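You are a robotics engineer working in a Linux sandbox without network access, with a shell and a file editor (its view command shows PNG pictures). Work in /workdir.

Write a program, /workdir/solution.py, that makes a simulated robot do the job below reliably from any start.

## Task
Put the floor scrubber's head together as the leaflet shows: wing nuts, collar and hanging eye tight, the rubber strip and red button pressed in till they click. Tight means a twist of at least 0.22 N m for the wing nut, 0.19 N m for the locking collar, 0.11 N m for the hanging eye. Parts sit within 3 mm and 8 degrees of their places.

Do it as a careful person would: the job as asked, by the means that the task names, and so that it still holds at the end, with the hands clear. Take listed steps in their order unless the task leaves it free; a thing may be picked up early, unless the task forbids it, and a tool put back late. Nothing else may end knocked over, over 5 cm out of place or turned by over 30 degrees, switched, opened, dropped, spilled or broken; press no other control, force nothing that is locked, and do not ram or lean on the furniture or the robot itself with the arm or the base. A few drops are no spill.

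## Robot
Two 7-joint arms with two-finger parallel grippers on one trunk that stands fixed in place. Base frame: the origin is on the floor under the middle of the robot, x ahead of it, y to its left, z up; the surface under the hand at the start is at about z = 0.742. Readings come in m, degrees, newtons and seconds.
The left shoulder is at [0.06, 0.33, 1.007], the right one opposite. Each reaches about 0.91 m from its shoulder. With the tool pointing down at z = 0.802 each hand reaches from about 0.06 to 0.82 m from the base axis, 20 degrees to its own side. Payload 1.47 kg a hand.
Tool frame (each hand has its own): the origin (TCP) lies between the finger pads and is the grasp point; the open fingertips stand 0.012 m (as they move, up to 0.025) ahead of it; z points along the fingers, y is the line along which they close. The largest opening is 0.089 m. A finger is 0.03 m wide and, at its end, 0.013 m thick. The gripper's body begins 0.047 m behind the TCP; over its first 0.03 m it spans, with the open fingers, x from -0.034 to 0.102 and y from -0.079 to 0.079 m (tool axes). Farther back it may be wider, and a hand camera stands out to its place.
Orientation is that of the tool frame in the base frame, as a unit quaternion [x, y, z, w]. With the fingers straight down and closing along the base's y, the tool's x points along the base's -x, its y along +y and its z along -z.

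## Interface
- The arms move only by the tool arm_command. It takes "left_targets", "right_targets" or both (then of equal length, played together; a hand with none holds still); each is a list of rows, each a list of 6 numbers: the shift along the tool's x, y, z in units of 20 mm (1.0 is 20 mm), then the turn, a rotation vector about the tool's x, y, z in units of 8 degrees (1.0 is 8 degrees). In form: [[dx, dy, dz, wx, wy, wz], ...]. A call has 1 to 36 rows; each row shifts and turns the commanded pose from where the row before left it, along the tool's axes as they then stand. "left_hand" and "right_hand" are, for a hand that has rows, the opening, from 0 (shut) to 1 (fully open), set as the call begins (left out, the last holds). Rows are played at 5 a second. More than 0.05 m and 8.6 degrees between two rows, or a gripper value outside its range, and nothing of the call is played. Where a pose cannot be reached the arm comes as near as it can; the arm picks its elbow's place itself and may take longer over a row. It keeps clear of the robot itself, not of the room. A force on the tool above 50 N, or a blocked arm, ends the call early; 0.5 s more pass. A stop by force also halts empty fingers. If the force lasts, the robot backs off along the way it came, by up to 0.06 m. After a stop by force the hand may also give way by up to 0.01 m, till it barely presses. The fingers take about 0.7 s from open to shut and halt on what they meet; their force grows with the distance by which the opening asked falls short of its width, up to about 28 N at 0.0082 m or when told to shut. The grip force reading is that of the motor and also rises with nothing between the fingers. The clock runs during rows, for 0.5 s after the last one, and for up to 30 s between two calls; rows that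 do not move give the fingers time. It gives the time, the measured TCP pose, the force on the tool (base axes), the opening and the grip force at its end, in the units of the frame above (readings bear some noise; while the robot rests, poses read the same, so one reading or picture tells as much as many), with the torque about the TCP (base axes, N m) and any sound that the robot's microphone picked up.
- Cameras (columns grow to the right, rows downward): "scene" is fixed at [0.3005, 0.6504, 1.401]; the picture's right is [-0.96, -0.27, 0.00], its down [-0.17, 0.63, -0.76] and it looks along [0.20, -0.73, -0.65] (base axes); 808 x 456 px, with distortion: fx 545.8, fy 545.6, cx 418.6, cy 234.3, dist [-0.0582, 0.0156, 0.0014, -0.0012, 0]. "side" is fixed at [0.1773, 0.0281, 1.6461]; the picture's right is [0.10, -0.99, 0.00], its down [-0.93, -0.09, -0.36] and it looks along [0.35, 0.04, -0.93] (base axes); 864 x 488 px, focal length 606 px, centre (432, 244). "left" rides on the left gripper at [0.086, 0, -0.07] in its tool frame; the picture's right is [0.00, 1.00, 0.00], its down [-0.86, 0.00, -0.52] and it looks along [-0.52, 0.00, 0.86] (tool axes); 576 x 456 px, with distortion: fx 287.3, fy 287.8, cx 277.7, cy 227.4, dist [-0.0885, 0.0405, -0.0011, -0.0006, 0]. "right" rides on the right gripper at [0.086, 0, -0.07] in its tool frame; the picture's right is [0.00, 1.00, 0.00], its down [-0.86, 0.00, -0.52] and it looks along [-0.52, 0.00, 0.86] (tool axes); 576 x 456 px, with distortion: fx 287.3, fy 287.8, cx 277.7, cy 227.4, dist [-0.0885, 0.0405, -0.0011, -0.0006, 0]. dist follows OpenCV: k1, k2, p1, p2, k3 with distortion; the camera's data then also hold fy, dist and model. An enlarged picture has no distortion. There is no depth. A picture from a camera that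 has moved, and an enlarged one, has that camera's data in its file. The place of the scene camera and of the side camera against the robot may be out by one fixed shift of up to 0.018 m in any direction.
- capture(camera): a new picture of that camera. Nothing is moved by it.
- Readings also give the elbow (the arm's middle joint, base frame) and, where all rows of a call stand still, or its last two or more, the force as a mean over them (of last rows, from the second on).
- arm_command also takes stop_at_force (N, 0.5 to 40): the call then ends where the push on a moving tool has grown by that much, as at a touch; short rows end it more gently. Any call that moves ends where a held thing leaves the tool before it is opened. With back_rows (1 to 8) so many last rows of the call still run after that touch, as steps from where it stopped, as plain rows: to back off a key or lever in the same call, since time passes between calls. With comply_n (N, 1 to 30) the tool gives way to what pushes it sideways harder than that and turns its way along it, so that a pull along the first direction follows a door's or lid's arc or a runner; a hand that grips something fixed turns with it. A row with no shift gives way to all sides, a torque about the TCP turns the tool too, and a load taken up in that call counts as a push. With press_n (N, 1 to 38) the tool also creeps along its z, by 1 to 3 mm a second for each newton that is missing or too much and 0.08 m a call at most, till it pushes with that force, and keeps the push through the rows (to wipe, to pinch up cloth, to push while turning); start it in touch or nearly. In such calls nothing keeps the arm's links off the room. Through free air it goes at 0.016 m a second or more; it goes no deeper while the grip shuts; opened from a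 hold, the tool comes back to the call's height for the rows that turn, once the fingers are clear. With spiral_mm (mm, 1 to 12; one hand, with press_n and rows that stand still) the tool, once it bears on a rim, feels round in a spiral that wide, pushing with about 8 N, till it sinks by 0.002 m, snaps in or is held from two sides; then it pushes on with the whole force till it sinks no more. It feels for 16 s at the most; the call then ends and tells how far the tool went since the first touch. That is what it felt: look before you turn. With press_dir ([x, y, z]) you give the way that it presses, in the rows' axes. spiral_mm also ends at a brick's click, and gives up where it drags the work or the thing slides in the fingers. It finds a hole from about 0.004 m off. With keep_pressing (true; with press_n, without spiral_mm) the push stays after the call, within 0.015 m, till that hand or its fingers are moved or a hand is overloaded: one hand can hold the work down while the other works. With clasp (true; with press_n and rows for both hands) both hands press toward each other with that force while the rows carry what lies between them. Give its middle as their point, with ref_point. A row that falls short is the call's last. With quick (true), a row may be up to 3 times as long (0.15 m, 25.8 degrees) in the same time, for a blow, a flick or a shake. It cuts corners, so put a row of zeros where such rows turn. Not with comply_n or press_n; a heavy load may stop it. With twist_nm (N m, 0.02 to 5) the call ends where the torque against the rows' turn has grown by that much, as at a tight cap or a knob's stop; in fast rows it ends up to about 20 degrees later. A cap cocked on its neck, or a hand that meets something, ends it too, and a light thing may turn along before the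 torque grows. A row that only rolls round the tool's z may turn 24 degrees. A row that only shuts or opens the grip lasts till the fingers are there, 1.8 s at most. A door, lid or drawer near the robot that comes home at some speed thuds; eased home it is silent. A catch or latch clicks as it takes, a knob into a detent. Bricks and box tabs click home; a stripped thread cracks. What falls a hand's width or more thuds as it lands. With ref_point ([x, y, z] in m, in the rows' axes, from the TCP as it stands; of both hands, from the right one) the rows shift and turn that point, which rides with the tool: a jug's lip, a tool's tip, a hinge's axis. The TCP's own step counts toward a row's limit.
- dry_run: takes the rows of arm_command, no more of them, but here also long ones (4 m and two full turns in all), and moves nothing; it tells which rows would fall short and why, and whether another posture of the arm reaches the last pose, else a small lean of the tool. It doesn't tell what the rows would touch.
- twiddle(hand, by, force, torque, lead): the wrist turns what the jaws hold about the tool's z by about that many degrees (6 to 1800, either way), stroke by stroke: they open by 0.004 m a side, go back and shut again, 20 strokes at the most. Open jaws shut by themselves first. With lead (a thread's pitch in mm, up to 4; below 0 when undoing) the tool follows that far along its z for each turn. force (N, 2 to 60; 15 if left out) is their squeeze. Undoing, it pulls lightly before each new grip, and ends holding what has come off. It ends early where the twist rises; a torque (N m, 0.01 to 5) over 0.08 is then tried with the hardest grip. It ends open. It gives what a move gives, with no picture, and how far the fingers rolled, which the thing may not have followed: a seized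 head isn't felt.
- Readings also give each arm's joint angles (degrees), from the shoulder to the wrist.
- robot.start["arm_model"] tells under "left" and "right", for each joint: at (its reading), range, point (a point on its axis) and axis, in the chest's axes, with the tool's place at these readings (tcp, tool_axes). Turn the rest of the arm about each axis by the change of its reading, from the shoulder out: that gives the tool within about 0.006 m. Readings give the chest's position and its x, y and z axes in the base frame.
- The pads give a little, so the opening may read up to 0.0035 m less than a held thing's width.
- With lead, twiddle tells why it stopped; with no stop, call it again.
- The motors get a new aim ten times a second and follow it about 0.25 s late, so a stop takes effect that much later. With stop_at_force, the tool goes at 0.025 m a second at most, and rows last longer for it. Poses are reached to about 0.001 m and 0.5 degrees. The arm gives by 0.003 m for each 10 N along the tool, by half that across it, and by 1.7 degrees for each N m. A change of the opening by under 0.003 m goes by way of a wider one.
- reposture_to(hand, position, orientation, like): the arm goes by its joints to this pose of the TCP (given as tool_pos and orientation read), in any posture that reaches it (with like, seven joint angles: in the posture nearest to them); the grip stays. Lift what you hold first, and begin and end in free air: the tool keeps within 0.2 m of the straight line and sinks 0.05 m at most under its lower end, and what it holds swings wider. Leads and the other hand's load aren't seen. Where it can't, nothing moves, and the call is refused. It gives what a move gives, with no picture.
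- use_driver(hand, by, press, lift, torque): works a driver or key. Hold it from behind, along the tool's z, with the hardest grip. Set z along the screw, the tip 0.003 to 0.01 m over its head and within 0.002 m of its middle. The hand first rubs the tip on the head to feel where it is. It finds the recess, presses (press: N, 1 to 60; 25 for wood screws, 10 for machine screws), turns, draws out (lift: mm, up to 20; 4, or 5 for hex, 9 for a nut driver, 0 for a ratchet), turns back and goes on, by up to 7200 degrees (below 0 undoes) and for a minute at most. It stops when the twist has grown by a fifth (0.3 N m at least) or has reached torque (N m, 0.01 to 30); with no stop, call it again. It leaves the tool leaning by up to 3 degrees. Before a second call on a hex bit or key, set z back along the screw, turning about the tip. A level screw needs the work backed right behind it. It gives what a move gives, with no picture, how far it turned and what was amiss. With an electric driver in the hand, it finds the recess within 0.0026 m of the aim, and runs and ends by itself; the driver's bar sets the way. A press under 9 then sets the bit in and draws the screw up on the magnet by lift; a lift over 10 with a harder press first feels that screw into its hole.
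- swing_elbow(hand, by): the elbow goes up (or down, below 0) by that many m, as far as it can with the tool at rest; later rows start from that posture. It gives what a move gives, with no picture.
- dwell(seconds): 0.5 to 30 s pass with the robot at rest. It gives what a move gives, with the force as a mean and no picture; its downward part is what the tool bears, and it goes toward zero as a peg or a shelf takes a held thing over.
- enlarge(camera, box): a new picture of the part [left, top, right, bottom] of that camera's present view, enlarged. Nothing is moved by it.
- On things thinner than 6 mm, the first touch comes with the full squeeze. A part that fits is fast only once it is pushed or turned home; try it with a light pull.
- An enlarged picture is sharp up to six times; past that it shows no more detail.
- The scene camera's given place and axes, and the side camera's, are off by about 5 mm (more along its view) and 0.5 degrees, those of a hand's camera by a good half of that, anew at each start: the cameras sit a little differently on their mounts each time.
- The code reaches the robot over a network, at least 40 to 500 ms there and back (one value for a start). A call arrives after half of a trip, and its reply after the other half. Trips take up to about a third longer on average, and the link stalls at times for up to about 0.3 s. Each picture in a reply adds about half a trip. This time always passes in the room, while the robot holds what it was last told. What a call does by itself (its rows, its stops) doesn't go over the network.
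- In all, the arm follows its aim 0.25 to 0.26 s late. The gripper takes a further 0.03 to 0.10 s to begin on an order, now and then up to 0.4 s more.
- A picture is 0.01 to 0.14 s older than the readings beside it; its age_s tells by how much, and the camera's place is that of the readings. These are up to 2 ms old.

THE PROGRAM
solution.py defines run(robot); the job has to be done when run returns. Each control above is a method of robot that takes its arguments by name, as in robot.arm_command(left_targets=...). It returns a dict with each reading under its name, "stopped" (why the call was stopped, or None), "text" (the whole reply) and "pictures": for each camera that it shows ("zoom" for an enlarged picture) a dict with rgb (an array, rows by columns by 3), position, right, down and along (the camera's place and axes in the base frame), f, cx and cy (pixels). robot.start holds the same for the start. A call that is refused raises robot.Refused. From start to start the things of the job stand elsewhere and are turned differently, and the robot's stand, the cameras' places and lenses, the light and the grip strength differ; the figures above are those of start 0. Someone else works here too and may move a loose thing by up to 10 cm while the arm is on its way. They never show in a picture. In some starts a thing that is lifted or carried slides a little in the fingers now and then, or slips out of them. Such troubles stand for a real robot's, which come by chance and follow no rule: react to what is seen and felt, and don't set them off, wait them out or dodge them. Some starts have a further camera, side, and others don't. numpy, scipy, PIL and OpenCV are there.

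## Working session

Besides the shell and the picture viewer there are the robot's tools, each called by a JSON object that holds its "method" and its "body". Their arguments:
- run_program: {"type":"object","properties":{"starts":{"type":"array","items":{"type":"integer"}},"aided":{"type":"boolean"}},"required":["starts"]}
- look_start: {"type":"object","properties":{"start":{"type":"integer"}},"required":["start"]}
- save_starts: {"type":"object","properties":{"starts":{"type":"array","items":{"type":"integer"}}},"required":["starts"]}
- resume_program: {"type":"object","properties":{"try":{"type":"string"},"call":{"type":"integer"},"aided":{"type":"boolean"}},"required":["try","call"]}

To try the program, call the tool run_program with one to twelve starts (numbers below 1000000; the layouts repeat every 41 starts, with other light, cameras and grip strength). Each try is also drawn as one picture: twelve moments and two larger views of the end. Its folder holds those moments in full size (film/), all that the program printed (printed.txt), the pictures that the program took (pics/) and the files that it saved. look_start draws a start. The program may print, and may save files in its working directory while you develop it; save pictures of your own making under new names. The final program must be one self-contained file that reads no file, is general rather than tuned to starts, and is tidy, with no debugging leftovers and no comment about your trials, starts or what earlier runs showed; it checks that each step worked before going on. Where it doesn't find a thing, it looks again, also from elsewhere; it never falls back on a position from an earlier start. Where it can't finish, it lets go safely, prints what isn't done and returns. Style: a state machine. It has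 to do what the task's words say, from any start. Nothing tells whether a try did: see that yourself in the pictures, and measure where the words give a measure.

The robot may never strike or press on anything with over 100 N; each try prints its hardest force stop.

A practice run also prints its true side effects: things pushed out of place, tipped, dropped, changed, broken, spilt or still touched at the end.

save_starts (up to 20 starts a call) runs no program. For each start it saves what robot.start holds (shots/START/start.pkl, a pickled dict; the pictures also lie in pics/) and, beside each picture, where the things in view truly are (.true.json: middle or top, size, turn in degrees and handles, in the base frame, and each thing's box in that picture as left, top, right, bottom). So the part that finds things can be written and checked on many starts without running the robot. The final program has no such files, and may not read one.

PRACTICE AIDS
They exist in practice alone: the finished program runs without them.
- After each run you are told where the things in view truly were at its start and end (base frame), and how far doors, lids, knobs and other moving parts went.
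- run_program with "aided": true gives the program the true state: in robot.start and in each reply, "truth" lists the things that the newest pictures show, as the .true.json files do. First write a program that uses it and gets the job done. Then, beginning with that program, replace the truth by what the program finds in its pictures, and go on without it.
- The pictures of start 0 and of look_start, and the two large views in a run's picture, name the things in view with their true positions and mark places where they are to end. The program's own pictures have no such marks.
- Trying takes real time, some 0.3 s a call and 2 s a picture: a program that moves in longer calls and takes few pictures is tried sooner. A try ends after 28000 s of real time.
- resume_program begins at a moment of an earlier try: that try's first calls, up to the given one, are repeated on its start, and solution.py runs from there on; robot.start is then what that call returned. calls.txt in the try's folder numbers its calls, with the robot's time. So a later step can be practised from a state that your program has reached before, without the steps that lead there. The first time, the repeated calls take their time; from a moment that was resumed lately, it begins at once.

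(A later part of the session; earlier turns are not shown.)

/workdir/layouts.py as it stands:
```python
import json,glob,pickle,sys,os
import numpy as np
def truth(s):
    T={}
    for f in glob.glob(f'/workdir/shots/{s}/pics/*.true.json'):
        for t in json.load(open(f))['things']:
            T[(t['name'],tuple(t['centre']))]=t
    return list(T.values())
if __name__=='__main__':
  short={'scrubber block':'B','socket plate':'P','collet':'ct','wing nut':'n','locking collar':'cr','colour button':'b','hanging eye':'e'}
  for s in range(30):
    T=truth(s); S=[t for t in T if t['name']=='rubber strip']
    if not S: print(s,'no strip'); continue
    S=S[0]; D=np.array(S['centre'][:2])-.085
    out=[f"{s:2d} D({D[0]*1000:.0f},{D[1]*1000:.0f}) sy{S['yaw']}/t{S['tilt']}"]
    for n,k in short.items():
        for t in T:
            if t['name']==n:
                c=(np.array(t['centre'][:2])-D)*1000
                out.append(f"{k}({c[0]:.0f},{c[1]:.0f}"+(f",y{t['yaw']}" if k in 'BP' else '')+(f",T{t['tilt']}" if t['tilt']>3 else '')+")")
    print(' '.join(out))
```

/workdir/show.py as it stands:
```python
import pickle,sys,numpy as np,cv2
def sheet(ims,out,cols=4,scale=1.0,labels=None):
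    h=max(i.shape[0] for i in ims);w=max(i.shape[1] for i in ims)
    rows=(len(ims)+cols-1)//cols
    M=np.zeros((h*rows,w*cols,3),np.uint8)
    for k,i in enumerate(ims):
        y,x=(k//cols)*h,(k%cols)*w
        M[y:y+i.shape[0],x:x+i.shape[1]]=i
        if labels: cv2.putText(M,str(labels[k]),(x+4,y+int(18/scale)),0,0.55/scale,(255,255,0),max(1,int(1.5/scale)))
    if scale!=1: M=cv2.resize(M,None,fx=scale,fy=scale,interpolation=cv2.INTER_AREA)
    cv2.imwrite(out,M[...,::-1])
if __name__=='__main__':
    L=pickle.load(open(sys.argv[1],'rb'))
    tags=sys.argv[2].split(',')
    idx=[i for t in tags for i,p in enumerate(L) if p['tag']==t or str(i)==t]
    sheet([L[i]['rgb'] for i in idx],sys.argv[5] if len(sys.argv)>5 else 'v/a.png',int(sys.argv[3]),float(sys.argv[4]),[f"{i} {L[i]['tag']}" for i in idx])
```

```bash
cd /workdir && cat src/p20_shapes.py; cat build.py devrun.py q.py lv.py
```

```text
# ---------------------------------------------------------------- shapes of the parts (mm)

def lathe(profile, sides=32):
    """Faces of a solid of revolution about z; its (radius, height) profile runs anticlockwise."""
    rim = [(np.cos(a), np.sin(a)) for a in np.linspace(0, 2 * np.pi, sides + 1)]
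    faces = []
    for (r0, z0), (r1, z1) in zip(profile, profile[1:] + profile[:1]):
        for (c0, s0), (c1, s1) in zip(rim, rim[1:]) if r0 or r1 else []:
            face = [(r0 * c0, r0 * s0, z0), (r0 * c1, r0 * s1, z0), (r1 * c1, r1 * s1, z1), (r1 * c0, r1 * s0, z1)]
            faces.append(np.array(face[1:] if not r0 else face[:3] if not r1 else face))
    return faces


def prism(outline, z0, z1):
    """Faces of a convex, anticlockwise outline drawn out from z0 to z1."""
    sides = [[(*a, z0), (*b, z0), (*b, z1), (*a, z1)] for a, b in zip(outline, outline[1:] + outline[:1])]
    return [np.array(f, float) for f in sides + [[(*a, z1) for a in outline], [(*a, z0) for a in outline[::-1]]]]


def rectangle(x0, x1, y0, y1):
    return [(x0, y0), (x1, y0), (x1, y1), (x0, y1)]


def circle(x, y, r, sides=24):
    return [(x + r * np.cos(a), y + r * np.sin(a)) for a in np.arange(sides) * 2 * np.pi / sides]


def placed(faces, p=(0, 0, 0), R=None):
    return [Pose(p, R)(f) for f in faces]


def box(x0, x1, y0, y1, z0, z1, rounding=0.0):
    """A box as its frame, its half sizes and the radius of its upright edges."""
    low, high = np.array([[x0, y0, z0], [x1, y1, z1]]) * MM
    return Pose((low + high) / 2), (high - low) / 2, rounding * MM


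def post(x, y, radius, z0, z1):
    return box(x - radius, x + radius, y - radius, y + radius, z0, z1, radius)


def moved(boxes, pose, margin=0.0):
    return [(pose @ frame, half + margin, max(rounding + margin, 0)) for frame, half, rounding in boxes]


def dotted(boxes, spacing):
    """Points all over the faces of the boxes."""
    points = []
    for frame, half, rounding in boxes:
        grid = np.array(list(itertools.product(*[np.linspace(-1, 1, int(2 * h / spacing) + 2) for h in half])))
        dots = grid[np.abs(grid).max(1) == 1] * half
        corner = dots[:, :2] - np.clip(dots[:, :2], rounding - half[:2], half[:2] - rounding)
        dots[:, :2] -= unit(corner) * np.maximum(np.linalg.norm(corner, axis=1, keepdims=True) - rounding, 0)
        points.append(frame(dots))
    return np.concatenate(points)


class Shape:
    """Points along the edges of a solid, from which its outline in any view is picked.

    `openings` are (outline, height) pairs: the rims of holes in a face that looks up.
    `boxes` are the room that it takes up. A solid that is `dark` shows no edges within its outline.
    The edges of a face cannot be told apart when it is seen at a slant whose sine is below `glancing`.
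    """

    def __init__(self, faces, spacing, openings=(), boxes=(), dark=False):
        self.boxes, self.glancing = list(boxes), 0.0
        self.dots = dotted(boxes, 7 * MM) if boxes else None
        edges, triangles = {}, []
        for f in faces:
            normal = unit(np.cross(f[1] - f[0], f[2] - f[0]))
            triangles += [f[[0, i, i + 1]] for i in range(1, len(f) - 1)]
            for a, b in zip(f, np.roll(f, -1, 0)):
                key = frozenset((tuple(a.round(4) + 0), tuple(b.round(4) + 0)))
                edges.setdefault(key, [a, b, spacing]).append(normal)
        lines = [(*e, e[3] @ e[4] < 0.82 and not dark) for e in edges.values() if len(e) == 5 and e[3] @ e[4] < 0.9999]
        for outline, z in openings:
            ring = np.array([(*a, z) for a in outline])
            lines += [(a, b, spacing, Z, Z, True) for a, b in zip(ring, np.roll(ring, -1, 0))]
        rows = []
        for a, b, step, n1, n2, sharp in lines:
            count = max(1, round(np.linalg.norm(b - a) / step))
            stretch = (b - a) / count * MM
            rows += [np.r_[a * MM + stretch * (i + 0.5), stretch, n1, n2, sharp] for i in range(count)]
        rows = np.array(rows)
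        self.points, self.stretches, self.normals = rows[:, :3], rows[:, 3:6], rows[:, 6:12].reshape(-1, 2, 3)
        self.sharp = rows[:, 12] > 0
        self.triangles = np.array(triangles) * MM
        self.centre = (self.points.min(0) + self.points.max(0)) / 2
        self.radius = float(np.linalg.norm(self.points - self.centre, axis=1).max())
        self.corners = np.unique(self.triangles.reshape(-1, 3).round(6), axis=0)
        self.skin = self.sprinkle(30)

    def sprinkle(self, count):
        """So many points spread evenly over the surface."""
        a, b, c = self.triangles.transpose(1, 0, 2)
        area = np.cumsum(np.linalg.norm(np.cross(b - a, c - a), axis=1))
        k = np.searchsorted(area, (np.arange(count) + 0.5) / count * area[-1])
        u, v = (np.arange(count)[:, None] * [0.7549, 0.5698] + 0.5).T[..., None] % 1
        return a[k] + np.sqrt(u) * ((b - a)[k] + v * (c - b)[k])

    def hides(self, eye, points):
        """Which of the points the solid hides from the eye, all in its own frame."""
        a, b, c = (self.triangles[:, i] - eye for i in range(3))
        normal = np.cross(b - a, c - a)
        depth = np.einsum('ij,ij->i', normal, a)
        front = depth < 0
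        a, b, c, normal, depth = a[front], b[front], c[front], normal[front], depth[front]
        rays = points - eye
        rays = (rays - 0.3 * MM * unit(rays)).T
        hit = normal @ rays < depth[:, None]
        for u, v in ((a, b), (b, c), (c, a)):
            hit &= np.cross(u, v) @ rays <= 0
        return hit.any(0)

    def facing(self, eye):
        """Indices of the edge points that would show from the eye if nothing hid them."""
        slants = np.einsum('ikj,ij->ki', self.normals, unit(eye - self.points))
        front = slants > 0
        vague = np.any(front & (slants < self.glancing), axis=0)
        return np.flatnonzero(np.where(self.sharp, front.any(0) & ~vague, front[0] != front[1]))

    def outline(self, eye):
        index = self.facing(eye)
        return index[~self.hides(eye, self.points[index])]


ON_EDGE = turn(X, 90)
STUDS = [(-60, -7), (60, -7)]
EYE_HOLE, BUTTON_HOLE, SLOT_Y = (-118, -7), (118, -7), 21
STUD = lathe([(0, 0), (2.95, 0), (2.95, 18.7), (2, 20.1), (0, 20.1)], 16)
WING = placed(prism([(6, 0.2), (16.85, 12.5), (16.5, 18.6), (12, 19.5), (4.4, 8.6)], -1.45, 1.45), R=ON_EDGE)

BLOCK = Shape(prism(rectangle(-135, 135, -28.9, 28.9), -22.5, 0) + [f for s in STUDS for f in placed(STUD, (*s, 0))],
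              2.0, [(circle(*EYE_HOLE, 2.95), 0), (circle(*BUTTON_HOLE, 5.37), 0),
                    (rectangle(-100.3, 100.3, SLOT_Y - 3.33, SLOT_Y + 3.33), 0)],
              [box(-135, 135, -29, 29, -52, 0)] + [post(*s, 3, 0, 20) for s in STUDS])
# The block as the gauge for calibrating the cameras, where its distance is not known well.
GAUGE = copy.copy(BLOCK)
GAUGE.glancing = 0.25
PLATE = Shape(prism(rectangle(-73.9, 73.9, -16.9, 16.9), 0, 4.9)
              + lathe([(15, 4.9), (15, 42.6), (13.9, 43.6), (12.4, 43.6), (12.4, 4.9)]),
              2.0, [(circle(x, 0, 3.7), 4.9) for x in (-60, 60)], [box(-74, 74, -17, 17, 0, 5), post(0, 0, 15.5, 5, 44)])
NUT = Shape(lathe([(3.35, 0), (7, 0), (5.65, 9.85), (3.35, 9.85)], 24) + WING + placed(WING, R=turn(Z, 180)), 1.0,
            boxes=[post(0, 0, 7, 0, 10), box(-17, 17, -1.5, 1.5, 3, 20)])
COLLET = Shape(lathe([(10.2, 0), (11.8, 0), (11.8, 11.6), (15.1, 11.6), (13.5, 20.7), (10.2, 20.7)]), 1.5,
               boxes=[post(0, 0, 11.6, 0, 12), post(0, 0, 15.2, 12, 21)])
COLLAR = Shape(lathe([(16, 0), (20, 0), (20, 20.35), (18.6, 22), (11.6, 22), (11.6, 18.4), (16, 18.4)]), 1.5,
               boxes=[post(0, 0, 20, 0, 22)])
EYE = Shape(lathe([(0, 0), (1.95, 0), (1.95, 9.4), (6, 9.4), (6, 10.9), (0, 10.9)], 16)
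            + placed(lathe(circle(10.45, 0, 2.25, 16)), (0, 0, 23.5), ON_EDGE), 1.5,
            boxes=[post(0, 0, 2.2, 0, 9), post(0, 0, 6, 8.5, 10.7), box(-12.8, 12.8, -2.3, 2.3, 10.7, 36.3)])
BUTTON = Shape(lathe([(0, 0), (4.2, 0), (5, 1), (5, 8.9), (9, 8.9), (9, 16.15), (7.2, 18), (0, 18)]), 1.5,
               boxes=[post(0, 0, 5, 0, 9), post(0, 0, 9, 9, 18)])
STRIP = Shape(placed(prism([(-2.9, 0), (2.9, 0), (2.9, 24.6), (1.15, 32), (-1.15, 32), (-2.9, 24.6)], -100, 100),
                     R=turn(Z, 90) @ ON_EDGE), 2.5, boxes=[box(-100, 100, -3, 3, 0, 32)], dark=True)

# The board that the job lies on; all that is fixed on and around it is given from the middle of its top.
BOARD_LEVEL, BLOCK_LEVEL = 0.744, 0.796
BOARD = Shape(prism(rectangle(-110, 110, -225, 225), -4, 0) + prism(rectangle(-73, -44, -146.5, -117.5), 0, 11)
              + prism(rectangle(-70.5, -46.5, -204, -180), 0, 11),
              3.0, [(circle(x, y, 3.8), 0) for x in (-101.5, 101.5) for y in (-216.5, 216.5)])
GROUND = [box(-900, 900, -900, 900, -200, -4), box(-110, 110, -225, 225, -20, 0), box(-110, 110, 240, 700, -20, 0),
          box(-450, -40, -800, -258, -20, 0)]
LEAFLETS = (moved([box(0, 30, -215, 700, 0, 325)], Pose((0.116, 0, 0), turn(Y, 36)))
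            + moved([box(0, 30, -800, -335, 0, 325)], Pose((0.018, 0, 0), turn(Y, 36))))
HOLDERS = [box(-73, -44, -146.5, -117.5, 0, 11), box(-70.5, -46.5, -204, -180, 0, 11), post(19.5, 190, 5, 0, 10),
           post(19.5, -190, 5, 0, 10), box(72, 98, 2, 22, 0, 16), box(72, 98, 148, 168, 0, 16)]
OTHER_JOBS = [post(-50, 325, 11, 0, 27), box(-78, 52, 390, 532, 0, 8), post(-15, 460, 60, 0, 155),
              post(-160, -293, 12, 0, 168), post(-160, -353, 12, 0, 168), box(-177, -137, -377, -273, 0, 16),
              box(-330, -235, -365, -280, 0, 78), box(-450, -40, -800, -380, 0, 60)]
CLIPS = Pose((0.085, 0.085, 0), turn(Z, 90))

# One finger: its frame lies in the middle of the pad's front edge, z along the tool and y away from the other pad.
FINGER = Shape(prism(rectangle(-15.6, 15.6, -0.2, 7.8), -40, 0.6) + prism(rectangle(-10, 10, 7, 14.5), -45, -7)
               + prism(rectangle(-16, 16, 0, 32), -75, -35), 10.0,
               boxes=[box(-15, 15, 0, 7.5, -39, 0)]
               + moved([box(-12.5, 12.5, -11, 0, -50, 0)], Pose((0, 0.013, -0.009), turn(X, 21))))
PALM = [box(-8, 8, -79, 79, -85, -41), box(-34, 34, -50, 50, -150, -45), box(30, 110, -18, 18, -130, -65),
        box(-58, -30, -25, 25, -120, -80)]
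WRIST = [post(0, 0, 50, -310, -150)]
FINGER_DOTS = dotted(FINGER.boxes, 6 * MM)
HAND_DOTS = np.r_[dotted(moved(PALM, Pose(), 2 * MM), 17 * MM), dotted(WRIST, 24 * MM)]


def fingertip(width):
    """How far the fingertips stand ahead of the tool's point at this opening."""
    return np.sqrt(0.055 ** 2 - (width / 2 - 0.009) ** 2) - 0.030


def fingers(width):
    """The frames of the two fingers on the tool."""
    return [Pose((0, side * width / 2, fingertip(width)), turn(Z, 90 - 90 * side)) for side in (1, -1)]


def hand_boxes(width):
    return PALM + WRIST + [part for finger in fingers(width) for part in moved(FINGER.boxes, finger)]


@functools.lru_cache(maxsize=32)
def hand_dots(*widths):
    """Points all over the hand, with the fingers at each of these openings."""
    return np.concatenate([HAND_DOTS] + [finger(FINGER_DOTS) for width in widths for finger in fingers(width)])
"""build.py [dev 'args']: writes solution.py (single file), or the dev wrapper"""
import sys,glob
if len(sys.argv)>1:
    open('/workdir/solution.py','w').write("import sys; sys.path.insert(0,'/workdir')\nfrom devrun import *\ndef run(robot): devrun(robot,%s)\n"%(sys.argv[2] if len(sys.argv)>2 else ''))
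else:
    open('/workdir/solution.py','w').write(''.join(open(f).read() for f in sorted(glob.glob('/workdir/src/p*.py'))))
"""development wrapper: logs states, fits and forces"""
import sys,os,time,traceback
import dev
from dev import *
LOG=[]; NS=vars(dev)
def pack(v): return dict(raw=cv2.imencode('.jpg',v.rgb,[1,93])[1],f=v.f,centre=v.centre,tool=(v.tool.p,v.tool.R),mount=(v.mount.p,v.mount.R),wood=v.wood,blind=[(p.p,p.R) for _,p in v.blind])
SH={id(NS[n]):n for n in('BLOCK','PLATE','NUT','COLLET','COLLAR','EYE','BUTTON','STRIP','BOARD','GAUGE')}
CUR={}
def note(tag,shape,pose,views,others,guess=None,**k):
    LOG.append(dict(tag=tag,t=CUR['job'].arms[0].readings['t'],shape=SH[id(shape)],pose=(pose.p,pose.R),guess=guess and (guess.p,guess.R),views=[pack(v) for v in views if v.size[0]<700],others=[(SH[id(s)],p.p,p.R) for s,p in others],**k))
    return len(LOG)-1
def rel(a,b):
    d=a.inv@b; return f"d{d.p*1000} r{Rotation.from_matrix(d.R).as_rotvec(degrees=True)}"
def terr(name,pose,shape):
    T=[t for t in CUR['job'].arms[0].readings.get('truth',[]) if t['name']==name.replace('red','colour')]
    if not T: return ''
    t=min(T,key=lambda t:np.linalg.norm(pose(shape.centre)-t['centre'])); return f"err{(pose(shape.centre)-t['centre'])*1000} tt{t['tilt']}"
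def hook(name,after):
    f=NS[name]
    if hasattr(f,'hooked'): return
    def g(*a,**k):
        r=f(*a,**k); after(r,*a,**k); return r
    g.hooked=1; NS[name]=g
OUT=[sys.stdout]
def print(*a,flush=False,file=None):
    import builtins; builtins.print(*a,file=OUT[0],flush=True)
    if a and not a[0].startswith((' ','[')): builtins.print(*a)
NS['print']=print
def P(*a): print('     ',*a,flush=True)
hook('find_part',lambda r,kind,guess,views,others:P('part #%d'%note('part',kind.shape,r[1],views,others,guess),'q%.2f'%r[0],pstr(r[1]),terr(kind.name,r[1],kind.shape)))
hook('find_level',lambda r,kind,guess,views,reach,deg,others=(),spot=0:P(SH[id(kind.shape)],'#%d'%note('level',kind.shape,r[1],views,others,guess),'q%.2f'%r[0],'moved',(guess.inv@r[1]).p[:2]*1000,'%.2f'%heading((guess.inv@r[1]).R[:,0])))
hook('find_in_hand',lambda r,kind,pose,pinched,views,others:P('hand #%d'%note('hand',kind.shape,r[1],views,others,pose,pinched=(pinched.p,pinched.R)),'q%.2f'%r[0],rel(pinched,r[1]@pose.inv@pinched),terr(kind.name,r[1],kind.shape)))
hook('find_seated',lambda r,world,part,views:P('seated #%d'%note('seated',part.shape,world.block@r[1],views,world.solids(part)),'q%.2f'%r[0],pstr(part.seat.inv@r[1]),terr(part.name,world.block@r[1],part.shape)))
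hook('calibrate',lambda r,shape,start,guesses,views:P('mount',rel(NOM,r[1]),[round(agreement(shape,r[0],[v]),2) for v in views],note('cal',shape,r[0],views,[])))
hook('sort_out',lambda r,world,*a:[P(p.name,pstr(p.lying),terr(p.name,p.lying,p.shape)) if p.lying else P(p.name,'NOT FOUND') for p in world.parts if not p.seated])
_feel,_twist,_grip,_call,_follow=Arm.feel,Arm.twist,Arm.grip,Arm.call,Arm.can_follow
def feel(s,goal,force,step=MM):
    r=_feel(s,goal,force,step); j=CUR['job']
    P('feel',force,'TOUCH' if r else 'free','off',(s.pose.p-goal.p)*1000,'F',s.read('ft_force'),('held '+pstr(j.held_pose(s))) if s.load and j.way.goal.side is not None else ''); return r
def twist(s,n):
    r=_twist(s,n)
    if n>1: P('twist %.3f spin %.0f w %.1f'%(r,s.spin(s.pose),s.width*1000),'F',s.read('ft_force'))
    return r
def call(s,control,**k):
    j0=s.read('joint angles'); t0=time.time(); r=_call(s,control,**k); CUR['calls']+=1; CUR['sim']=CUR.get('sim',0)+time.time()-t0
    if control in('reposture_to','swing_elbow'): P(control,s.side,j0[:3],s.read('joint angles')[:3])
    x=[l for l in r['text'].split('\n') if 'heard' in l or 'reach' in l]
    if x or (r.get('stopped') and 'as much as' not in r['stopped']): P('!!',s.side,control,(r.get('stopped') or '')[:150],[l[:200] for l in x])
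    return r
def follow(s,*g):
    r=_follow(s,*g); CUR['calls']+=1
    if not r:
        fr=s.route(*g); rows=[row for a,b in zip((s.aim,*fr),fr) for row in rows_between(a,b,1.0,90)]
        P('dry run failed',s.side,len(rows),s.robot.dry_run(**{f'{s.side}_targets':rows})['text'][:400].replace('\n',' '))
    return r
def grip(s,o):
    r=_grip(s,o)
    if o==0 and CUR['state']!='screw': P('grip w %.1f'%(r*1000),'ff',s.read('finger_force'))
    elif o==0: CUR['ws'].append(round(r*1000,1))
    return r
Arm.feel,Arm.twist,Arm.call,Arm.can_follow,Arm.grip=feel,twist,call,follow,grip
def wrap_state(name):
    f=getattr(Job,name)
    def g(self):
        CUR['state']=name; CUR['ws']=[]
        print(f"[{self.arms[0].readings['t']:.0f}s real {time.time()-CUR['t0']:.0f} sim {CUR.get('sim',0):.0f} c{CUR['calls']}] {name.upper()} {self.part.name}",flush=True)
        if name=='pick':
            w=self.way; g_=w.grasp; T=picking_frame(w.arm,self.part.lying,g_,w.start)
            P(w.arm.side,'cost %.1f'%w.cost,'w%.1f'%(g_.width*1000),'point in tool',g_.tool.inv(g_.point)*1000,'lean %.0f'%(angle(g_.tool.axis,-Z)*np.sign(g_.tool.R[2,0])),'picklean %.0f spin %.0f'%(angle(T.axis,-Z),w.arm.spin(T)),w.start,'side',w.goal.side)
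        try: return f(self)
        except Setback:
            for a in self.arms: P(a.side,'j',a.read('joint angles'),'p',a.pose.p*1000,'aimgap %.1f'%(a.pose.gap(a.aim)[0]*1000),'F',a.read('ft_force'))
            raise
        finally:
            if CUR['ws']: P('widths',CUR['ws'])
    setattr(Job,name,g)
for s in State: wrap_state(s.value)
def devrun(robot,only=None,setup=None):
    OUT[0]=open('dev.txt','w'); LOG.clear(); j=Job(robot); CUR.update(job=j,t0=time.time(),calls=0)
    if only is not None:
        for i,p in enumerate(j.world.parts): p.done=i not in only
    if setup: setup(j)
    try: j.run()
    except Exception: print(traceback.format_exc())
    pickle.dump(LOG,open('log.pkl','wb'))
"""q.py RUN [starts]: digest of a dev run"""
import sys,glob,re
import numpy as np
for d in sorted(glob.glob(f'/workdir/runs/{sys.argv[1]}_start*'),key=lambda d:int(d.split('start')[1])):
    if sys.argv[2:] and d.split('start')[1] not in sys.argv[2:]: continue
    L=open((glob.glob(d+'/dev.txt')+[d+'/printed.txt'])[0]).read().split('\n'); print('==',d.split('/')[-1]); st=''; hops=0; tw=[]; shown=False; dry=0
    def out(l):
        global shown
        if not shown: print(st); shown=True
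        print('   ',re.sub(r' +',' ',l.strip())[:170])
    for l in L:
        if l.startswith('['):
            if hops>2: out(f'{hops} touches')
            if tw: out(f'twists {len(tw)}: {tw[-4:]}')
            if dry: out(f'{dry} dry runs failed')
            st=re.sub(r'\[\d+s real (\d+) sim (\d+) ',r'[\1s ',l); hops=dry=0; tw=[]; shown=False
            if re.search('RECOVER|MAKE_ROOM|SET_DOWN|FINISH',l): print(st if 'FINISH' not in l else l); shown=True
            continue
        if not l.startswith(' '):
            if l.strip(): out('>>> '+l)
            continue
        q=re.search(r' q(\d\.\d+)',l); e=re.search(r'err\[(.*?)\]',l)
        if 'INSERT' in st and 'feel 2 TOUCH' in l: hops+=1
        if 'twist ' in l and 'spin' in l: tw.append(float(l.split()[1]))
        elif 'dry run' in l: dry+=1
        elif '!!' in l and 'torque grew' not in l: out(l if 'snap' not in l else 'snap')
        elif 'NOT FOUND' in l or ' j [' in l or 'swing_elbow' in l: out(l)
        elif 'cost' in l and float(re.search(r'cost (\S+)',l)[1])>8: out(l)
        elif q and float(q[1])<(.33 if 'CALIB' not in st else .15): out(l)
        elif e and np.abs(np.array(e[1].split(),float)).max()>(1.6 if 'SORT' not in st else 4): out(l)
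        elif 'hand #' in l and (np.abs(np.array(re.search(r'd\[(.*?)\]',l)[1].split(),float)).max()>.8 or np.abs(np.array(re.search(r' r\[(.*?)\]',l)[1].split(),float)).max()>2.5): out(l)
        elif 'BLOCK' in l and 'CALIB' not in st and np.abs(np.array(re.search(r'\[(.*?)\]',l)[1].split(),float)).max()>3: out(l)
"""lv.py run ids [cols scale] : draw logged fits"""
from dev import *
import dev
def load(run): return pickle.load(open(sorted(glob.glob(f'/workdir/runs/{run}*/log.pkl'))[-1] if '_' not in run else f'/workdir/runs/{run}/log.pkl','rb'))
def views_of(e):
    V=[]
    for l in e['views']:
        v=View(dict(rgb=cv2.imdecode(l['raw'],1),f=l['f'],cx=l['centre'][0]+.5,cy=l['centre'][1]+.5),Pose(*l['tool']),Pose(*l['mount']),l['wood']); v.blind=[(FINGER,Pose(*b)) for b in l['blind']]; V.append(v)
    return V
def others_of(e): return [(getattr(dev,n),Pose(p,R)) for n,p,R in e['others']]
if __name__=='__main__':
    ims=[];lab=[]
    for spec in sys.argv[1].split('+'):
        run,ids=spec.split(':'); L=load(run)
        for i in ids.split(','):
            i,*ks=i.split('.'); e=L[int(i)]
            for k,v in enumerate(views_of(e)):
                if ks and str(k) not in ks: continue
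                ims.append(draw(v,[(getattr(dev,e['shape']),Pose(*e['pose']))],others_of(e))); lab.append(f"{i}.{k} {e['tag']}")
    sheet(ims,'v/a.png',int(sys.argv[2]) if len(sys.argv)>2 else 4,float(sys.argv[3]) if len(sys.argv)>3 else .6,lab)
```

```bash
cd /workdir && python q.py 031 27 17 | cut -c1-200
```

```text
== 031_start17
[1048s c121] SCREW wing nut
    twists 11: [0.297, 0.297, 0.31, 0.37]
[1384s c252] SCREW wing nut
    left j [ -25.6 48.2 26.8 90.4 36.1 58.2 -120.4] p [656.9 223.1 801.5] aimgap 0.2 F [-0.7 0.3 -0.1]
    right j [ 18.3 57.8 28.6 55.1 -25.4 72.2 -44.6] p [645.2 42. 839.9] aimgap 2.0 F [-0.1 -0.5 3.6]
    >>> wing nut, screw: the fingers did not close on it as expected
[1477s c285] RECOVER wing nut
[1509s c298] SCREW wing nut
    twists 12: [0.297, 0.277, 0.32, 0.403]
[1885s c438] SCREW locking collar
    twists 5: [0.177, 0.23, 0.25, 0.303]
[2084s c503] PICK hanging eye
    left j [ 39.1 52.7 7.4 68.3 -0.7 65.5 -139.9] p [ 513.8 -131.3 782. ] aimgap 0.4 F [-0.6 0.1 -0.5]
    right j [-22. 10.6 1.4 92.1 -0.1 77. 0.6] p [ 560. -518.2 1038.8] aimgap 0.4 F [-0.5 0.2 -0.1]
    >>> hanging eye, pick: the fingers did not close on it as expected
[2094s c512] RECOVER hanging eye
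[2231s c546] PICK hanging eye
    right cost 11.2 w36.0 point in tool [ 0. 0. 21.76] lean -100 picklean 0 spin -112 (0, 0) side None
    left j [-19.1 10.9 -1.9 91.5 0.3 77.4 -0.3] p [ 559.5 519.9 1040.3] aimgap 0.9 F [0.7 0.5 1.4]
    right j [ 25. 25.1 -2.4 118.4 0.8 36.1 112.5] p [ 536.5 -132.8 775.2] aimgap 8.6 F [-8.4 -1.1 15.9]
    >>> hanging eye, pick: the fingers did not close on it as expected
[2243s c554] RECOVER hanging eye
[2333s c586] SORT hanging eye
    hanging eye [ 565.98 -115.53 752.06] yaw -46.2 tilt 96.1 err[6.79 6.28 5.13] tt99
[2435s c593] PICK hanging eye
    left cost 12.6 w36.1 point in tool [-5. 0. 21.75] lean 99 picklean 0 spin -46 (0, 0) side None
    left j [ 29.9 56.3 23.7 67.4 -23. 59.8 -35.2] p [ 546.3 -143.8 778.2] aimgap 12.5 F [-3. -2.2 13.1]
    right j [-18.9 11.5 -2.2 90.9 0.7 77.7 -0.7] p [ 561.4 -520.2 1039.4] aimgap 0.9 F [-0.1 -0.1 0.1]
    >>> hanging eye, pick: the fingers did not close on it as expected
[2446s c599] RECOVER hanging eye
[2538s c630] SORT hanging eye
    hanging eye [ 578.48 -136.93 751.71] yaw -102.2 tilt 98.7 err[7.02 1.86 3.98] tt99
[2645s c638] PICK hanging eye
    right cost 10.4 w35.9 point in tool [ 0. 0. 21.77] lean 99 picklean 0 spin 69 (0, 0) side None
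    left j [-24.9 11.2 4.3 91.3 -0.3 77.6 0.1] p [ 559.8 521. 1039.2] aimgap 0.3 F [-0.2 -0.5 -0.4]
    right j [ 2.4 29.7 19.9 113.8 -16.3 38.1 -57.5] p [ 558.5 -135.9 772.2] aimgap 7.9 F [ 3.7 -1.4 6.8]
    >>> hanging eye, pick: the fingers did not close on it as expected
[2652s c643] RECOVER hanging eye
[2727s c672] SORT hanging eye
    hanging eye [ 559.6 -153.33 748.53] yaw -155.5 tilt 95.5 err[ 5.04 -2.01 1.78] tt98
[2805s c681] PICK hanging eye
    right cost 14.5 w35.8 point in tool [-12.5 0. 21.77] lean -95 picklean 16 spin -96 (0, 0) side None
    left j [-20.4 11.9 -0.3 89.6 0.1 78.9 -0.1] p [ 562.6 520.1 1043.8] aimgap 0.3 F [-0.2 -0.4 0.1]
    right j [ 18.9 28.8 7.6 111.8 -28.1 45.4 122.4] p [ 553. -141.7 777. ] aimgap 9.1 F [ 0.6 -2.3 11.3]
    >>> hanging eye, pick: the fingers did not close on it as expected
[2813s c687] RECOVER hanging eye
[2882s c716] SORT hanging eye
    hanging eye [ 566.63 -149.63 746.05] yaw -139.5 tilt 88.5 err[4.94 1.15 1.53] tt99
[2917s c716] LOOK hanging eye
    part #77 q0.55 [ 552.89 -156.2 746.53] yaw 179.0 tilt 95.3 err[ 3.05 -1.21 -0.15] tt99
[2943s c722] PICK hanging eye
    left cost 21.6 w25.5 point in tool [-12.5 0. 22.37] lean -42 picklean 53 spin -49 (180, 0) side 0
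    hand #78 q0.52 d[-0.06 -0.15 0.07] r[-0.02 0.93 0.06] err[ 3.54 -2.34 0.56] tt99
[2954s c730] CARRY hanging eye
    hand #80 q0.52 d[-0.19 -0.07 0.22] r[-10.06 0.45 9.56] err[ 1.95 0.52 -1.08] tt60
    hand #81 q0.57 d[-0.01 0.07 0.07] r[-0.5 0.95 0.38] err[-2.04 0.12 -1.47] tt27
[2974s c737] INSERT hanging eye
    hand #82 q0.56 d[-0.11 -0.08 -0.03] r[-10.05 -0.54 9.97] err[-0.81 -0.47 -0.32] tt26
    hand #83 q0.67 d[-0.09 -0.07 -0.06] r[-8.1 3.51 7.75] err[-0.45 -0.3 0. ] tt13
    !! left arm_command ['left hand out of reach, approached as far as the arm can: row 2 (row 2: the arm is stretched; short by 0.003 m and 3.0 degrees)']
    !! left arm_command ['left hand out of reach, approached as far as the arm can: row 1 (row 1: the arm is stretched; short by 0.004 m and 1.0 degrees)']
    left j [-10.8 82.7 11. 19.8 34. 114. 101.9] p [654.9 245. 825.3] aimgap 0.0 F [ 0.2 0.4 -0.1]
    right j [-14.8 10.9 -6.9 91.6 1.2 77.7 -0.9] p [ 557.8 -521.4 1040.6] aimgap 0.1 F [-0.5 -0.3 -0.3]
    >>> hanging eye, insert: the left hand fell short
    3 touches
[2993s c748] RECOVER hanging eye
[3020s c761] PICK hanging eye
    left cost 27.2 w25.5 point in tool [-12.5 0. 22.37] lean -42 picklean 58 spin -49 (180, 0) side 0
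[3032s c768] CARRY hanging eye
    BLOCK #86 q0.77 moved [ 7.24 -2.43] 0.86
[3074s c787] SCREW hanging eye
    twists 2: [-0.103, 0.167]
[3262s c847] PICK red button
    hand #98 q0.57 d[-0.15 -0.12 -0.41] r[-2.62 -0.79 -0.03] err[-0.47 -0.26 0. ] tt0
[3303s c871] PRESS red button
    snap
[3365s c894] MAKE_ROOM rubber strip
[3414s c919] PICK rubber strip
    hand #111 q0.32 d[-0.8 -0.29 0.01] r[ 0.16 -0. 0.28] err[-0.63 -0.18 -0.68] tt3
[3427s c931] CARRY rubber strip
    hand #113 q0.32 d[ 0.02 -0.02 -0. ] r[ 0.16 -0. 0. ] err[ 0.17 0.41 -0.39] tt1
[3441s c938] INSERT_STRIP rubber strip
    snap
[3459s c946] CHECK rubber strip
    BLOCK #114 q0.46 moved [ 3.39 -0.73] -0.28
[2322s real 3491 sim 1794 c954] FINISH rubber strip
    >>> The scrubber head is put together.
== 031_start27
[994s c113] SCREW wing nut
    twists 11: [0.323, 0.28, 0.32, 0.367]
[1331s c243] SCREW wing nut
    twists 10: [0.11, 0.223, 0.273, 0.333]
[1789s c410] SCREW locking collar
    twists 6: [0.217, 0.213, 0.243, 0.29]
[2013s c477] PICK hanging eye
    right cost 13.8 w36.0 point in tool [-5. 0. 21.76] lean 99 picklean 0 spin -9 (0, 0) side None
    left j [-18.5 11.3 -2.6 91.2 0.6 77.3 -0.6] p [ 561.7 520.7 1039.2] aimgap 0.2 F [ 0.5 0.5 -0.1]
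    right j [ 9.1 21.6 -0.6 123.2 0.5 34.3 8.1] p [ 551.7 -256.9 779.6] aimgap 11.1 F [ 3.1 -3.6 12.6]
    >>> hanging eye, pick: the fingers did not close on it as expected
[2019s c482] RECOVER hanging eye
[2088s c511] SORT hanging eye
    hanging eye [ 548.84 -221.88 750.45] yaw -20.5 tilt 92.3 err[ 0.48 10.22 0.73] tt99
[2163s c516] PICK hanging eye
    right cost 19.4 w35.6 point in tool [-5. 0. 21.79] lean -95 picklean 16 spin -9 (0, 0) side None
    left j [-11.1 11.4 -11.1 91.2 2.3 77.6 -1.5] p [ 560.4 520.3 1039. ] aimgap 0.3 F [ 0.4 -0.1 -0.3]
    right j [ 8.8 17.5 -0.4 138.3 -14.3 8.3 22.3] p [ 542. -249.3 773. ] aimgap 2.0 F [-1. 3.4 3. ]
    >>> hanging eye, pick: the fingers did not close on it as expected
[2171s c521] RECOVER hanging eye
[2242s c551] SORT hanging eye
    hanging eye [ 563.58 -251.34 744.67] yaw 169.4 tilt 0.0 err[-0.42 -2.34 4.74] tt112
[2289s c551] LOOK hanging eye
    part #66 q0.28 [ 570.34 -247.59 743.85] yaw 0.1 tilt 9.6 err[3.62 0.12 3.67] tt112
    left j [-19.4 11.2 -1.5 91.1 0.1 77.8 -0.2] p [ 560.2 520.2 1040. ] aimgap 0.1 F [-0.2 -1.4 0.1]
    right j [ -6.8 18. 15.1 118.1 -6.8 44.5 -86.2] p [ 564.9 -262.7 833.9] aimgap 0.4 F [ 0.1 -0.3 0. ]
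    >>> hanging eye, look: it is not where it was seen
[2323s c555] RECOVER hanging eye
[2398s c587] SORT hanging eye
    hanging eye [ 577.19 -249.49 748.28] yaw -64.2 tilt 93.5 err[ -3.1 -8.24 -10.83] tt112
[2458s c587] LOOK hanging eye
    part #68 q0.22 [ 566.84 -251.53 743.41] yaw 177.1 tilt 10.2 err[ 4.86 -0.06 3.19] tt112
    left j [-11.4 11.3 -10.7 91. 2.2 77.8 -1.4] p [ 560.6 520.2 1041.5] aimgap 0.4 F [-0.6 -0.1 0.8]
    right j [ 16.5 19.5 -7.5 118.7 4.1 42. 102.8] p [ 562.3 -247.4 816.2] aimgap 0.1 F [-0.2 0.7 -0.3]
    >>> hanging eye, look: it is not where it was seen
[2491s c591] RECOVER hanging eye
[2575s c621] SORT hanging eye
    hanging eye [ 560.56 -248.76 744.7 ] yaw -4.0 tilt 4.7 err[-2.42 1.32 4.71] tt112
[2638s c621] LOOK hanging eye
    part #70 q0.20 [ 569.56 -253.23 747.91] yaw 168.1 tilt 18.5 err[6.79 1.38 7.04] tt112
    left j [-20.5 11. -0.4 91.4 0.2 77.5 -0.2] p [ 559.9 520.1 1040. ] aimgap 0.6 F [ 0.9 0. -0.3]
    right j [ 16.3 18.3 -6.1 117.1 3. 44.9 104.1] p [ 564.3 -236. 833.2] aimgap 0.6 F [ 0.2 0. -0.6]
    >>> hanging eye, look: it is not where it was seen
[2662s c625] RECOVER hanging eye
[2724s c654] SORT hanging eye
    hanging eye [ 569.84 -249.29 746.72] yaw 0.3 tilt 0.0 err[ 5.84 -0.29 6.79] tt112
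[2766s c654] LOOK hanging eye
    part #72 q0.29 [ 570.42 -248.58 748.87] yaw 1.5 tilt 4.7 err[ 7.47 -0.61 8.88] tt112
[2793s c663] PICK hanging eye
    left j [-11.7 11.3 -10.5 91.3 1.9 77.7 -1.7] p [ 558.7 522. 1039.3] aimgap 0.1 F [ 0.4 -0.4 -0.8]
    right j [ 11.3 22.1 -4.1 111.7 6.9 49.5 91.3] p [ 576. -250.5 827.3] aimgap 0.7 F [ 0.5 -1. -0.4]
    >>> hanging eye, pick: it has been moved
[2797s c665] RECOVER hanging eye
[2853s c698] SORT hanging eye
    hanging eye [ 575.85 -247.07 750.06] yaw -59.2 tilt 95.8 err[-3.67 -7.14 -9.77] tt112
[2896s c698] LOOK hanging eye
    part #74 q0.16 [ 582.18 -242.83 753.12] yaw -92.8 tilt 111.0 err[ 1.31 5.9 -11.35] tt112
    left j [-20.5 11. -0.5 91.4 0.3 77.6 -0.2] p [ 560. 520. 1040.1] aimgap 0.8 F [-0.7 -0.8 -0.2]
    right j [ 21.5 19.5 -12.1 118.8 5.9 42.3 102.3] p [ 560.5 -243.3 817.2] aimgap 0.1 F [-0.1 0.5 -0.6]
    >>> hanging eye, look: it is not where it was seen
[2921s c702] RECOVER hanging eye
[2976s c731] SORT hanging eye
    hanging eye [ 569.3 -247.95 746.16] yaw -4.8 tilt 6.2 err[3.48 1.71 6.13] tt112
[3015s c731] LOOK hanging eye
    part #76 q0.26 [ 566.33 -248.3 742.34] yaw 0.5 tilt 7.1 err[ 4.29 -0.37 2.27] tt112
    left j [-12.4 11.1 -9.8 91.8 2.2 77.3 -1.7] p [ 558.9 521.8 1037.9] aimgap 0.1 F [ 0.3 -0.3 -0.4]
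    right j [-13.9 19.6 23.2 116.7 -10.4 45.7 -83.8] p [ 568.7 -257. 835.5] aimgap 0.1 F [-0.9 -0.3 0. ]
    >>> hanging eye, look: it is not where it was seen
[3040s c735] RECOVER hanging eye
[3102s c764] SORT hanging eye
    hanging eye [ 577.52 -253.25 745.57] yaw 131.3 tilt 0.0 err[13.52 -4.25 5.64] tt112
[3137s c764] LOOK hanging eye
    part #78 q0.30 [ 567.74 -247.17 740.61] yaw -0.3 tilt 7.1 err[2.14 0.26 0.54] tt112
[3164s c776] PICK hanging eye
    left j [-19. 11.3 -2.1 91. 0.5 78. -0.4] p [ 560.4 519.8 1040. ] aimgap 0.4 F [ 0.1 -0.2 0. ]
    right j [-29.9 19.8 36.2 125.6 2.2 32.5 -87.9] p [ 559.9 -247.7 818.8] aimgap 0.1 F [ 0.2 0.5 -1.4]
    >>> hanging eye, pick: it has been moved
[3166s c778] RECOVER hanging eye
[3222s c811] SORT hanging eye
    hanging eye [ 576.15 -248.03 749.9 ] yaw -59.6 tilt 95.3 err[-3.49 -7.92 -9.77] tt112
[3263s c811] LOOK hanging eye
    part #80 q0.17 [ 555.94 -264.94 755.28] yaw 171.5 tilt 108.1 err[-4.81 0.93 -8.34] tt112
    left j [-11. 11.4 -11.1 90.9 2.1 77.8 -1.5] p [ 561.2 520.3 1041.4] aimgap 0.2 F [0.4 0. 0. ]
    right j [ 14.2 19.1 -4.9 118.9 2.8 42.1 104.1] p [ 560.8 -245.5 817.3] aimgap 0.7 F [-0.3 -0.4 0.4]
    >>> hanging eye, look: it is not where it was seen
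[1883s real 3285 sim 1454 c815] FINISH hanging eye
    >>> Not done: hanging eye, red button, rubber strip
```

```bash
cd /workdir && cat dev.py tplan.py; cat /tmp/t16.py
```

```text
"""dev helper: execs all src parts into this namespace"""
import glob,pickle,sys,os,time
for _f in sorted(glob.glob('/workdir/src/p*.py')): exec(compile(open(_f).read(),_f,'exec'))
from show import sheet
np.set_printoptions(precision=2,suppress=True,linewidth=170)
def draw(view,items,others=()):
    im=view.rgb.copy()
    for k,(shape,pose) in enumerate(items):
        px=view.contour(shape,pose,others)[1]
        for a in px: cv2.circle(im,tuple(int(x) for x in np.round(a*16)),16,[(0,255,255),(255,0,255),(0,255,0),(255,255,0)][k%4],-1,cv2.LINE_AA,4)
    return im
_c,_s=np.cos(np.radians(31.17)),np.sin(np.radians(31.17))
NOM=Pose([0.086,0,-0.07],np.array([[0,1,0],[-_c,0,-_s],[-_s,0,_c]]).T)
def mountx(x): return NOM@Pose(np.array(x[3:])*MM,Rotation.from_rotvec(np.array(x[:3])*MM).as_matrix())
def pstr(p): return f"{p.p*1000} yaw {heading(p.R[:,0]):.1f} tilt {angle(p.axis,Z):.1f}"
def unpack(l):
    raw=l['raw'] if l['raw'].ndim==3 else cv2.imdecode(l['raw'],1)
    v=View(dict(rgb=raw,f=l['f'],cx=l['centre'][0]+.5,cy=l['centre'][1]+.5),Pose(*l['tool']),Pose(*l['mount']),l.get('wood',np.array([.14,.19])))
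    if 'width' in l: v.blind=[(FINGER,v.tool@f) for f in fingers(l['width'])]
    v.side=l.get('side'); v.tag=l['tag']
    return v
def survey(s):
    L,T=pickle.load(open(sorted(glob.glob(f'/workdir/runs/*_start{s}/survey.pkl'))[-1],'rb'))
    return [unpack(l) for l in L],T
def ortho(v,z=.744,x0=.38,x1=.86,y0=-.42,y1=.56,px=0.001):
    ys,xs=np.meshgrid(np.arange(y1,y0,-px),np.arange(x1,x0,-px))
    P=np.stack([xs,ys,np.full_like(xs,z)],-1); return cv2.remap(v.rgb,v.project(P).astype(np.float32),None,cv2.INTER_LINEAR)
from dev import *
from layouts import truth
KN={'socket plate':PLATE_KIND,'collet':COLLET_KIND,'wing nut':NUT_KIND,'locking collar':COLLAR_KIND,'rubber strip':STRIP_KIND,'colour button':BUTTON_KIND,'hanging eye':EYE_KIND}
def world_of(s,rng):
    st=pickle.load(open(f'shots/{s}/start.pkl','rb')); T=truth(s)
    W=World([Arm(None,x,st) for x in('left','right')])
    S=[t for t in T if t['name']=='rubber strip'][0]; W.board=Pose([S['centre'][0]-.085,S['centre'][1]-.085,.744])
    b=[t for t in T if t['name']=='scrubber block'][0]; W.block=Pose([*b['centre'][:2],.796],turn(Z,b['yaw']))
    T=sorted(T,key=lambda t:W.block.inv(t['centre'])[0])
    for t in T:
        if t['name'] in KN:
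            k=KN[t['name']]; p=[p for p in W.parts if p.kind is k and not p.lying][0]
            if t['tilt']>45:
                way=min((w for w,_ in k.ways),key=lambda w:abs(w-t['tilt']))
                p.lying=resting(k.shape,turn(Z,rng.uniform(0,360))@turn(X,way),.744 if t['foot_top_z'][0]>.735 else .744).shifted([*t['centre'][:2],0])
            else:
                R=turn(Z,t['yaw'])@turn(Y,t['tilt']); p.lying=Pose(np.array(t['centre'])-R@k.shape.centre,R)
                if t['tilt']<3: p.lying.p[2]=t['foot_top_z'][0]
    return W
def gstr(c,part,W):
    g=c.grasp; q=g.tool.inv(g.point)
    return f"{c.arm.side[0]}{c.cost:.0f}"+(f"/l{angle(g.tool.axis,-Z)*np.sign(g.tool.R[2,0]):.0f}" if angle(g.tool.axis,-Z)>1 else '')+(f"/u{q[0]*1000:.0f}" if abs(q[0])>1e-4 else '')+('/tilt' if c.start[1] else '')
def plan_all(W,rng):
    out=[]; t0=time.time()
    for p in W.parts:
        t1=time.time()
        c=next(carries_to_seat(W,p),None); o=p.name.split()[-1][:3]+(':T ' if angle(p.lying.axis,Z)>45 else ':')
        if not c or c.cost>12:
            b,cost=elbow_room(W,p)
            if cost<(c.cost if c else np.inf)-4: W.block=b; o+='shift(%s) '%(c and round(c.cost)); c=next(carries_to_seat(W,p),None)
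        if not c:
            d=next(detours(W,p),None)
            if d:
                o+='via '+gstr(d,p,W)+'->t%.0f '%angle(d.goal.pose.axis,Z); p.lying=d.goal.pose; c=next(carries_to_seat(W,p),None)
        o+=gstr(c,p,W)+('/w%.0f'%(c.grasp.width*1000) if c.grasp.width<.005 else '') if c else 'NONE'
        p.lying=None; p.seated=p.seat.spun(0 if p.shape in(PLATE,STRIP) else rng.uniform(0,180))@Pose(p.home*Z)
        if p.thread:
            S=screwings(W,p); o+=(f"[{S[0].worker.side[0]}{S[0].cost:.0f}"+(f"/l{angle(S[0].axis,-Z):.0f}" if angle(S[0].axis,-Z)>1 else '')+"]" if S[0].cost>4 else '') if S else '[NONE]'
        if time.time()-t1>8: o+='(%.0fs)'%(time.time()-t1)
        if len(o)>6: out.append(o)
    return ' '.join(out)
if __name__=='__main__':
  rng=np.random.default_rng(int(sys.argv[2]) if len(sys.argv)>2 else 0)
  for s in map(int,sys.argv[1].split(',')):
    if os.path.exists(f'v/sorted{s}.pkl'):
        from tsort import sorted_world
        W=sorted_world(s)
        if s==9: W.parts[5].lying.p+=[.0,-.002,.009]
        if s==29: W.parts[2].lying.p[2]-=.0005
    else: W=world_of(s,rng)
    print(s,plan_all(W,rng),flush=True)
import sys; sys.path.insert(0,'/workdir')
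from tplan import *
from lv import load
rng=np.random.default_rng(0); W=world_of(29,rng); L=load('030_start29')
for p in W.parts[:2]: p.lying=None; p.seated=p.seat.spun(0 if p.shape is PLATE else 53)@Pose(p.home*Z)
n=W.parts[2]
for i in (29,31,33,35,37,51):
  n.lying=Pose(*L[i]['pose']); t0=time.time()
  C=list(itertools.islice(carries_to_seat(W,n),3))
  for c in C:
    T=picking_frame(c.arm,n.lying,c.grasp,c.start); low=T(hand_dots(.034))[:,2].min()
    print(i,gstr(c,n,W),c.grasp.point*1000,c.grasp.tool.inv(c.grasp.point)*1000,'low %.1f'%(low*1000),'%.1f'%(time.time()-t0))
  if not C:
    d=next(detours(W,n),None); print(i,'detour',gstr(d,n,W),d.grasp.width,pstr(d.goal.pose))
```

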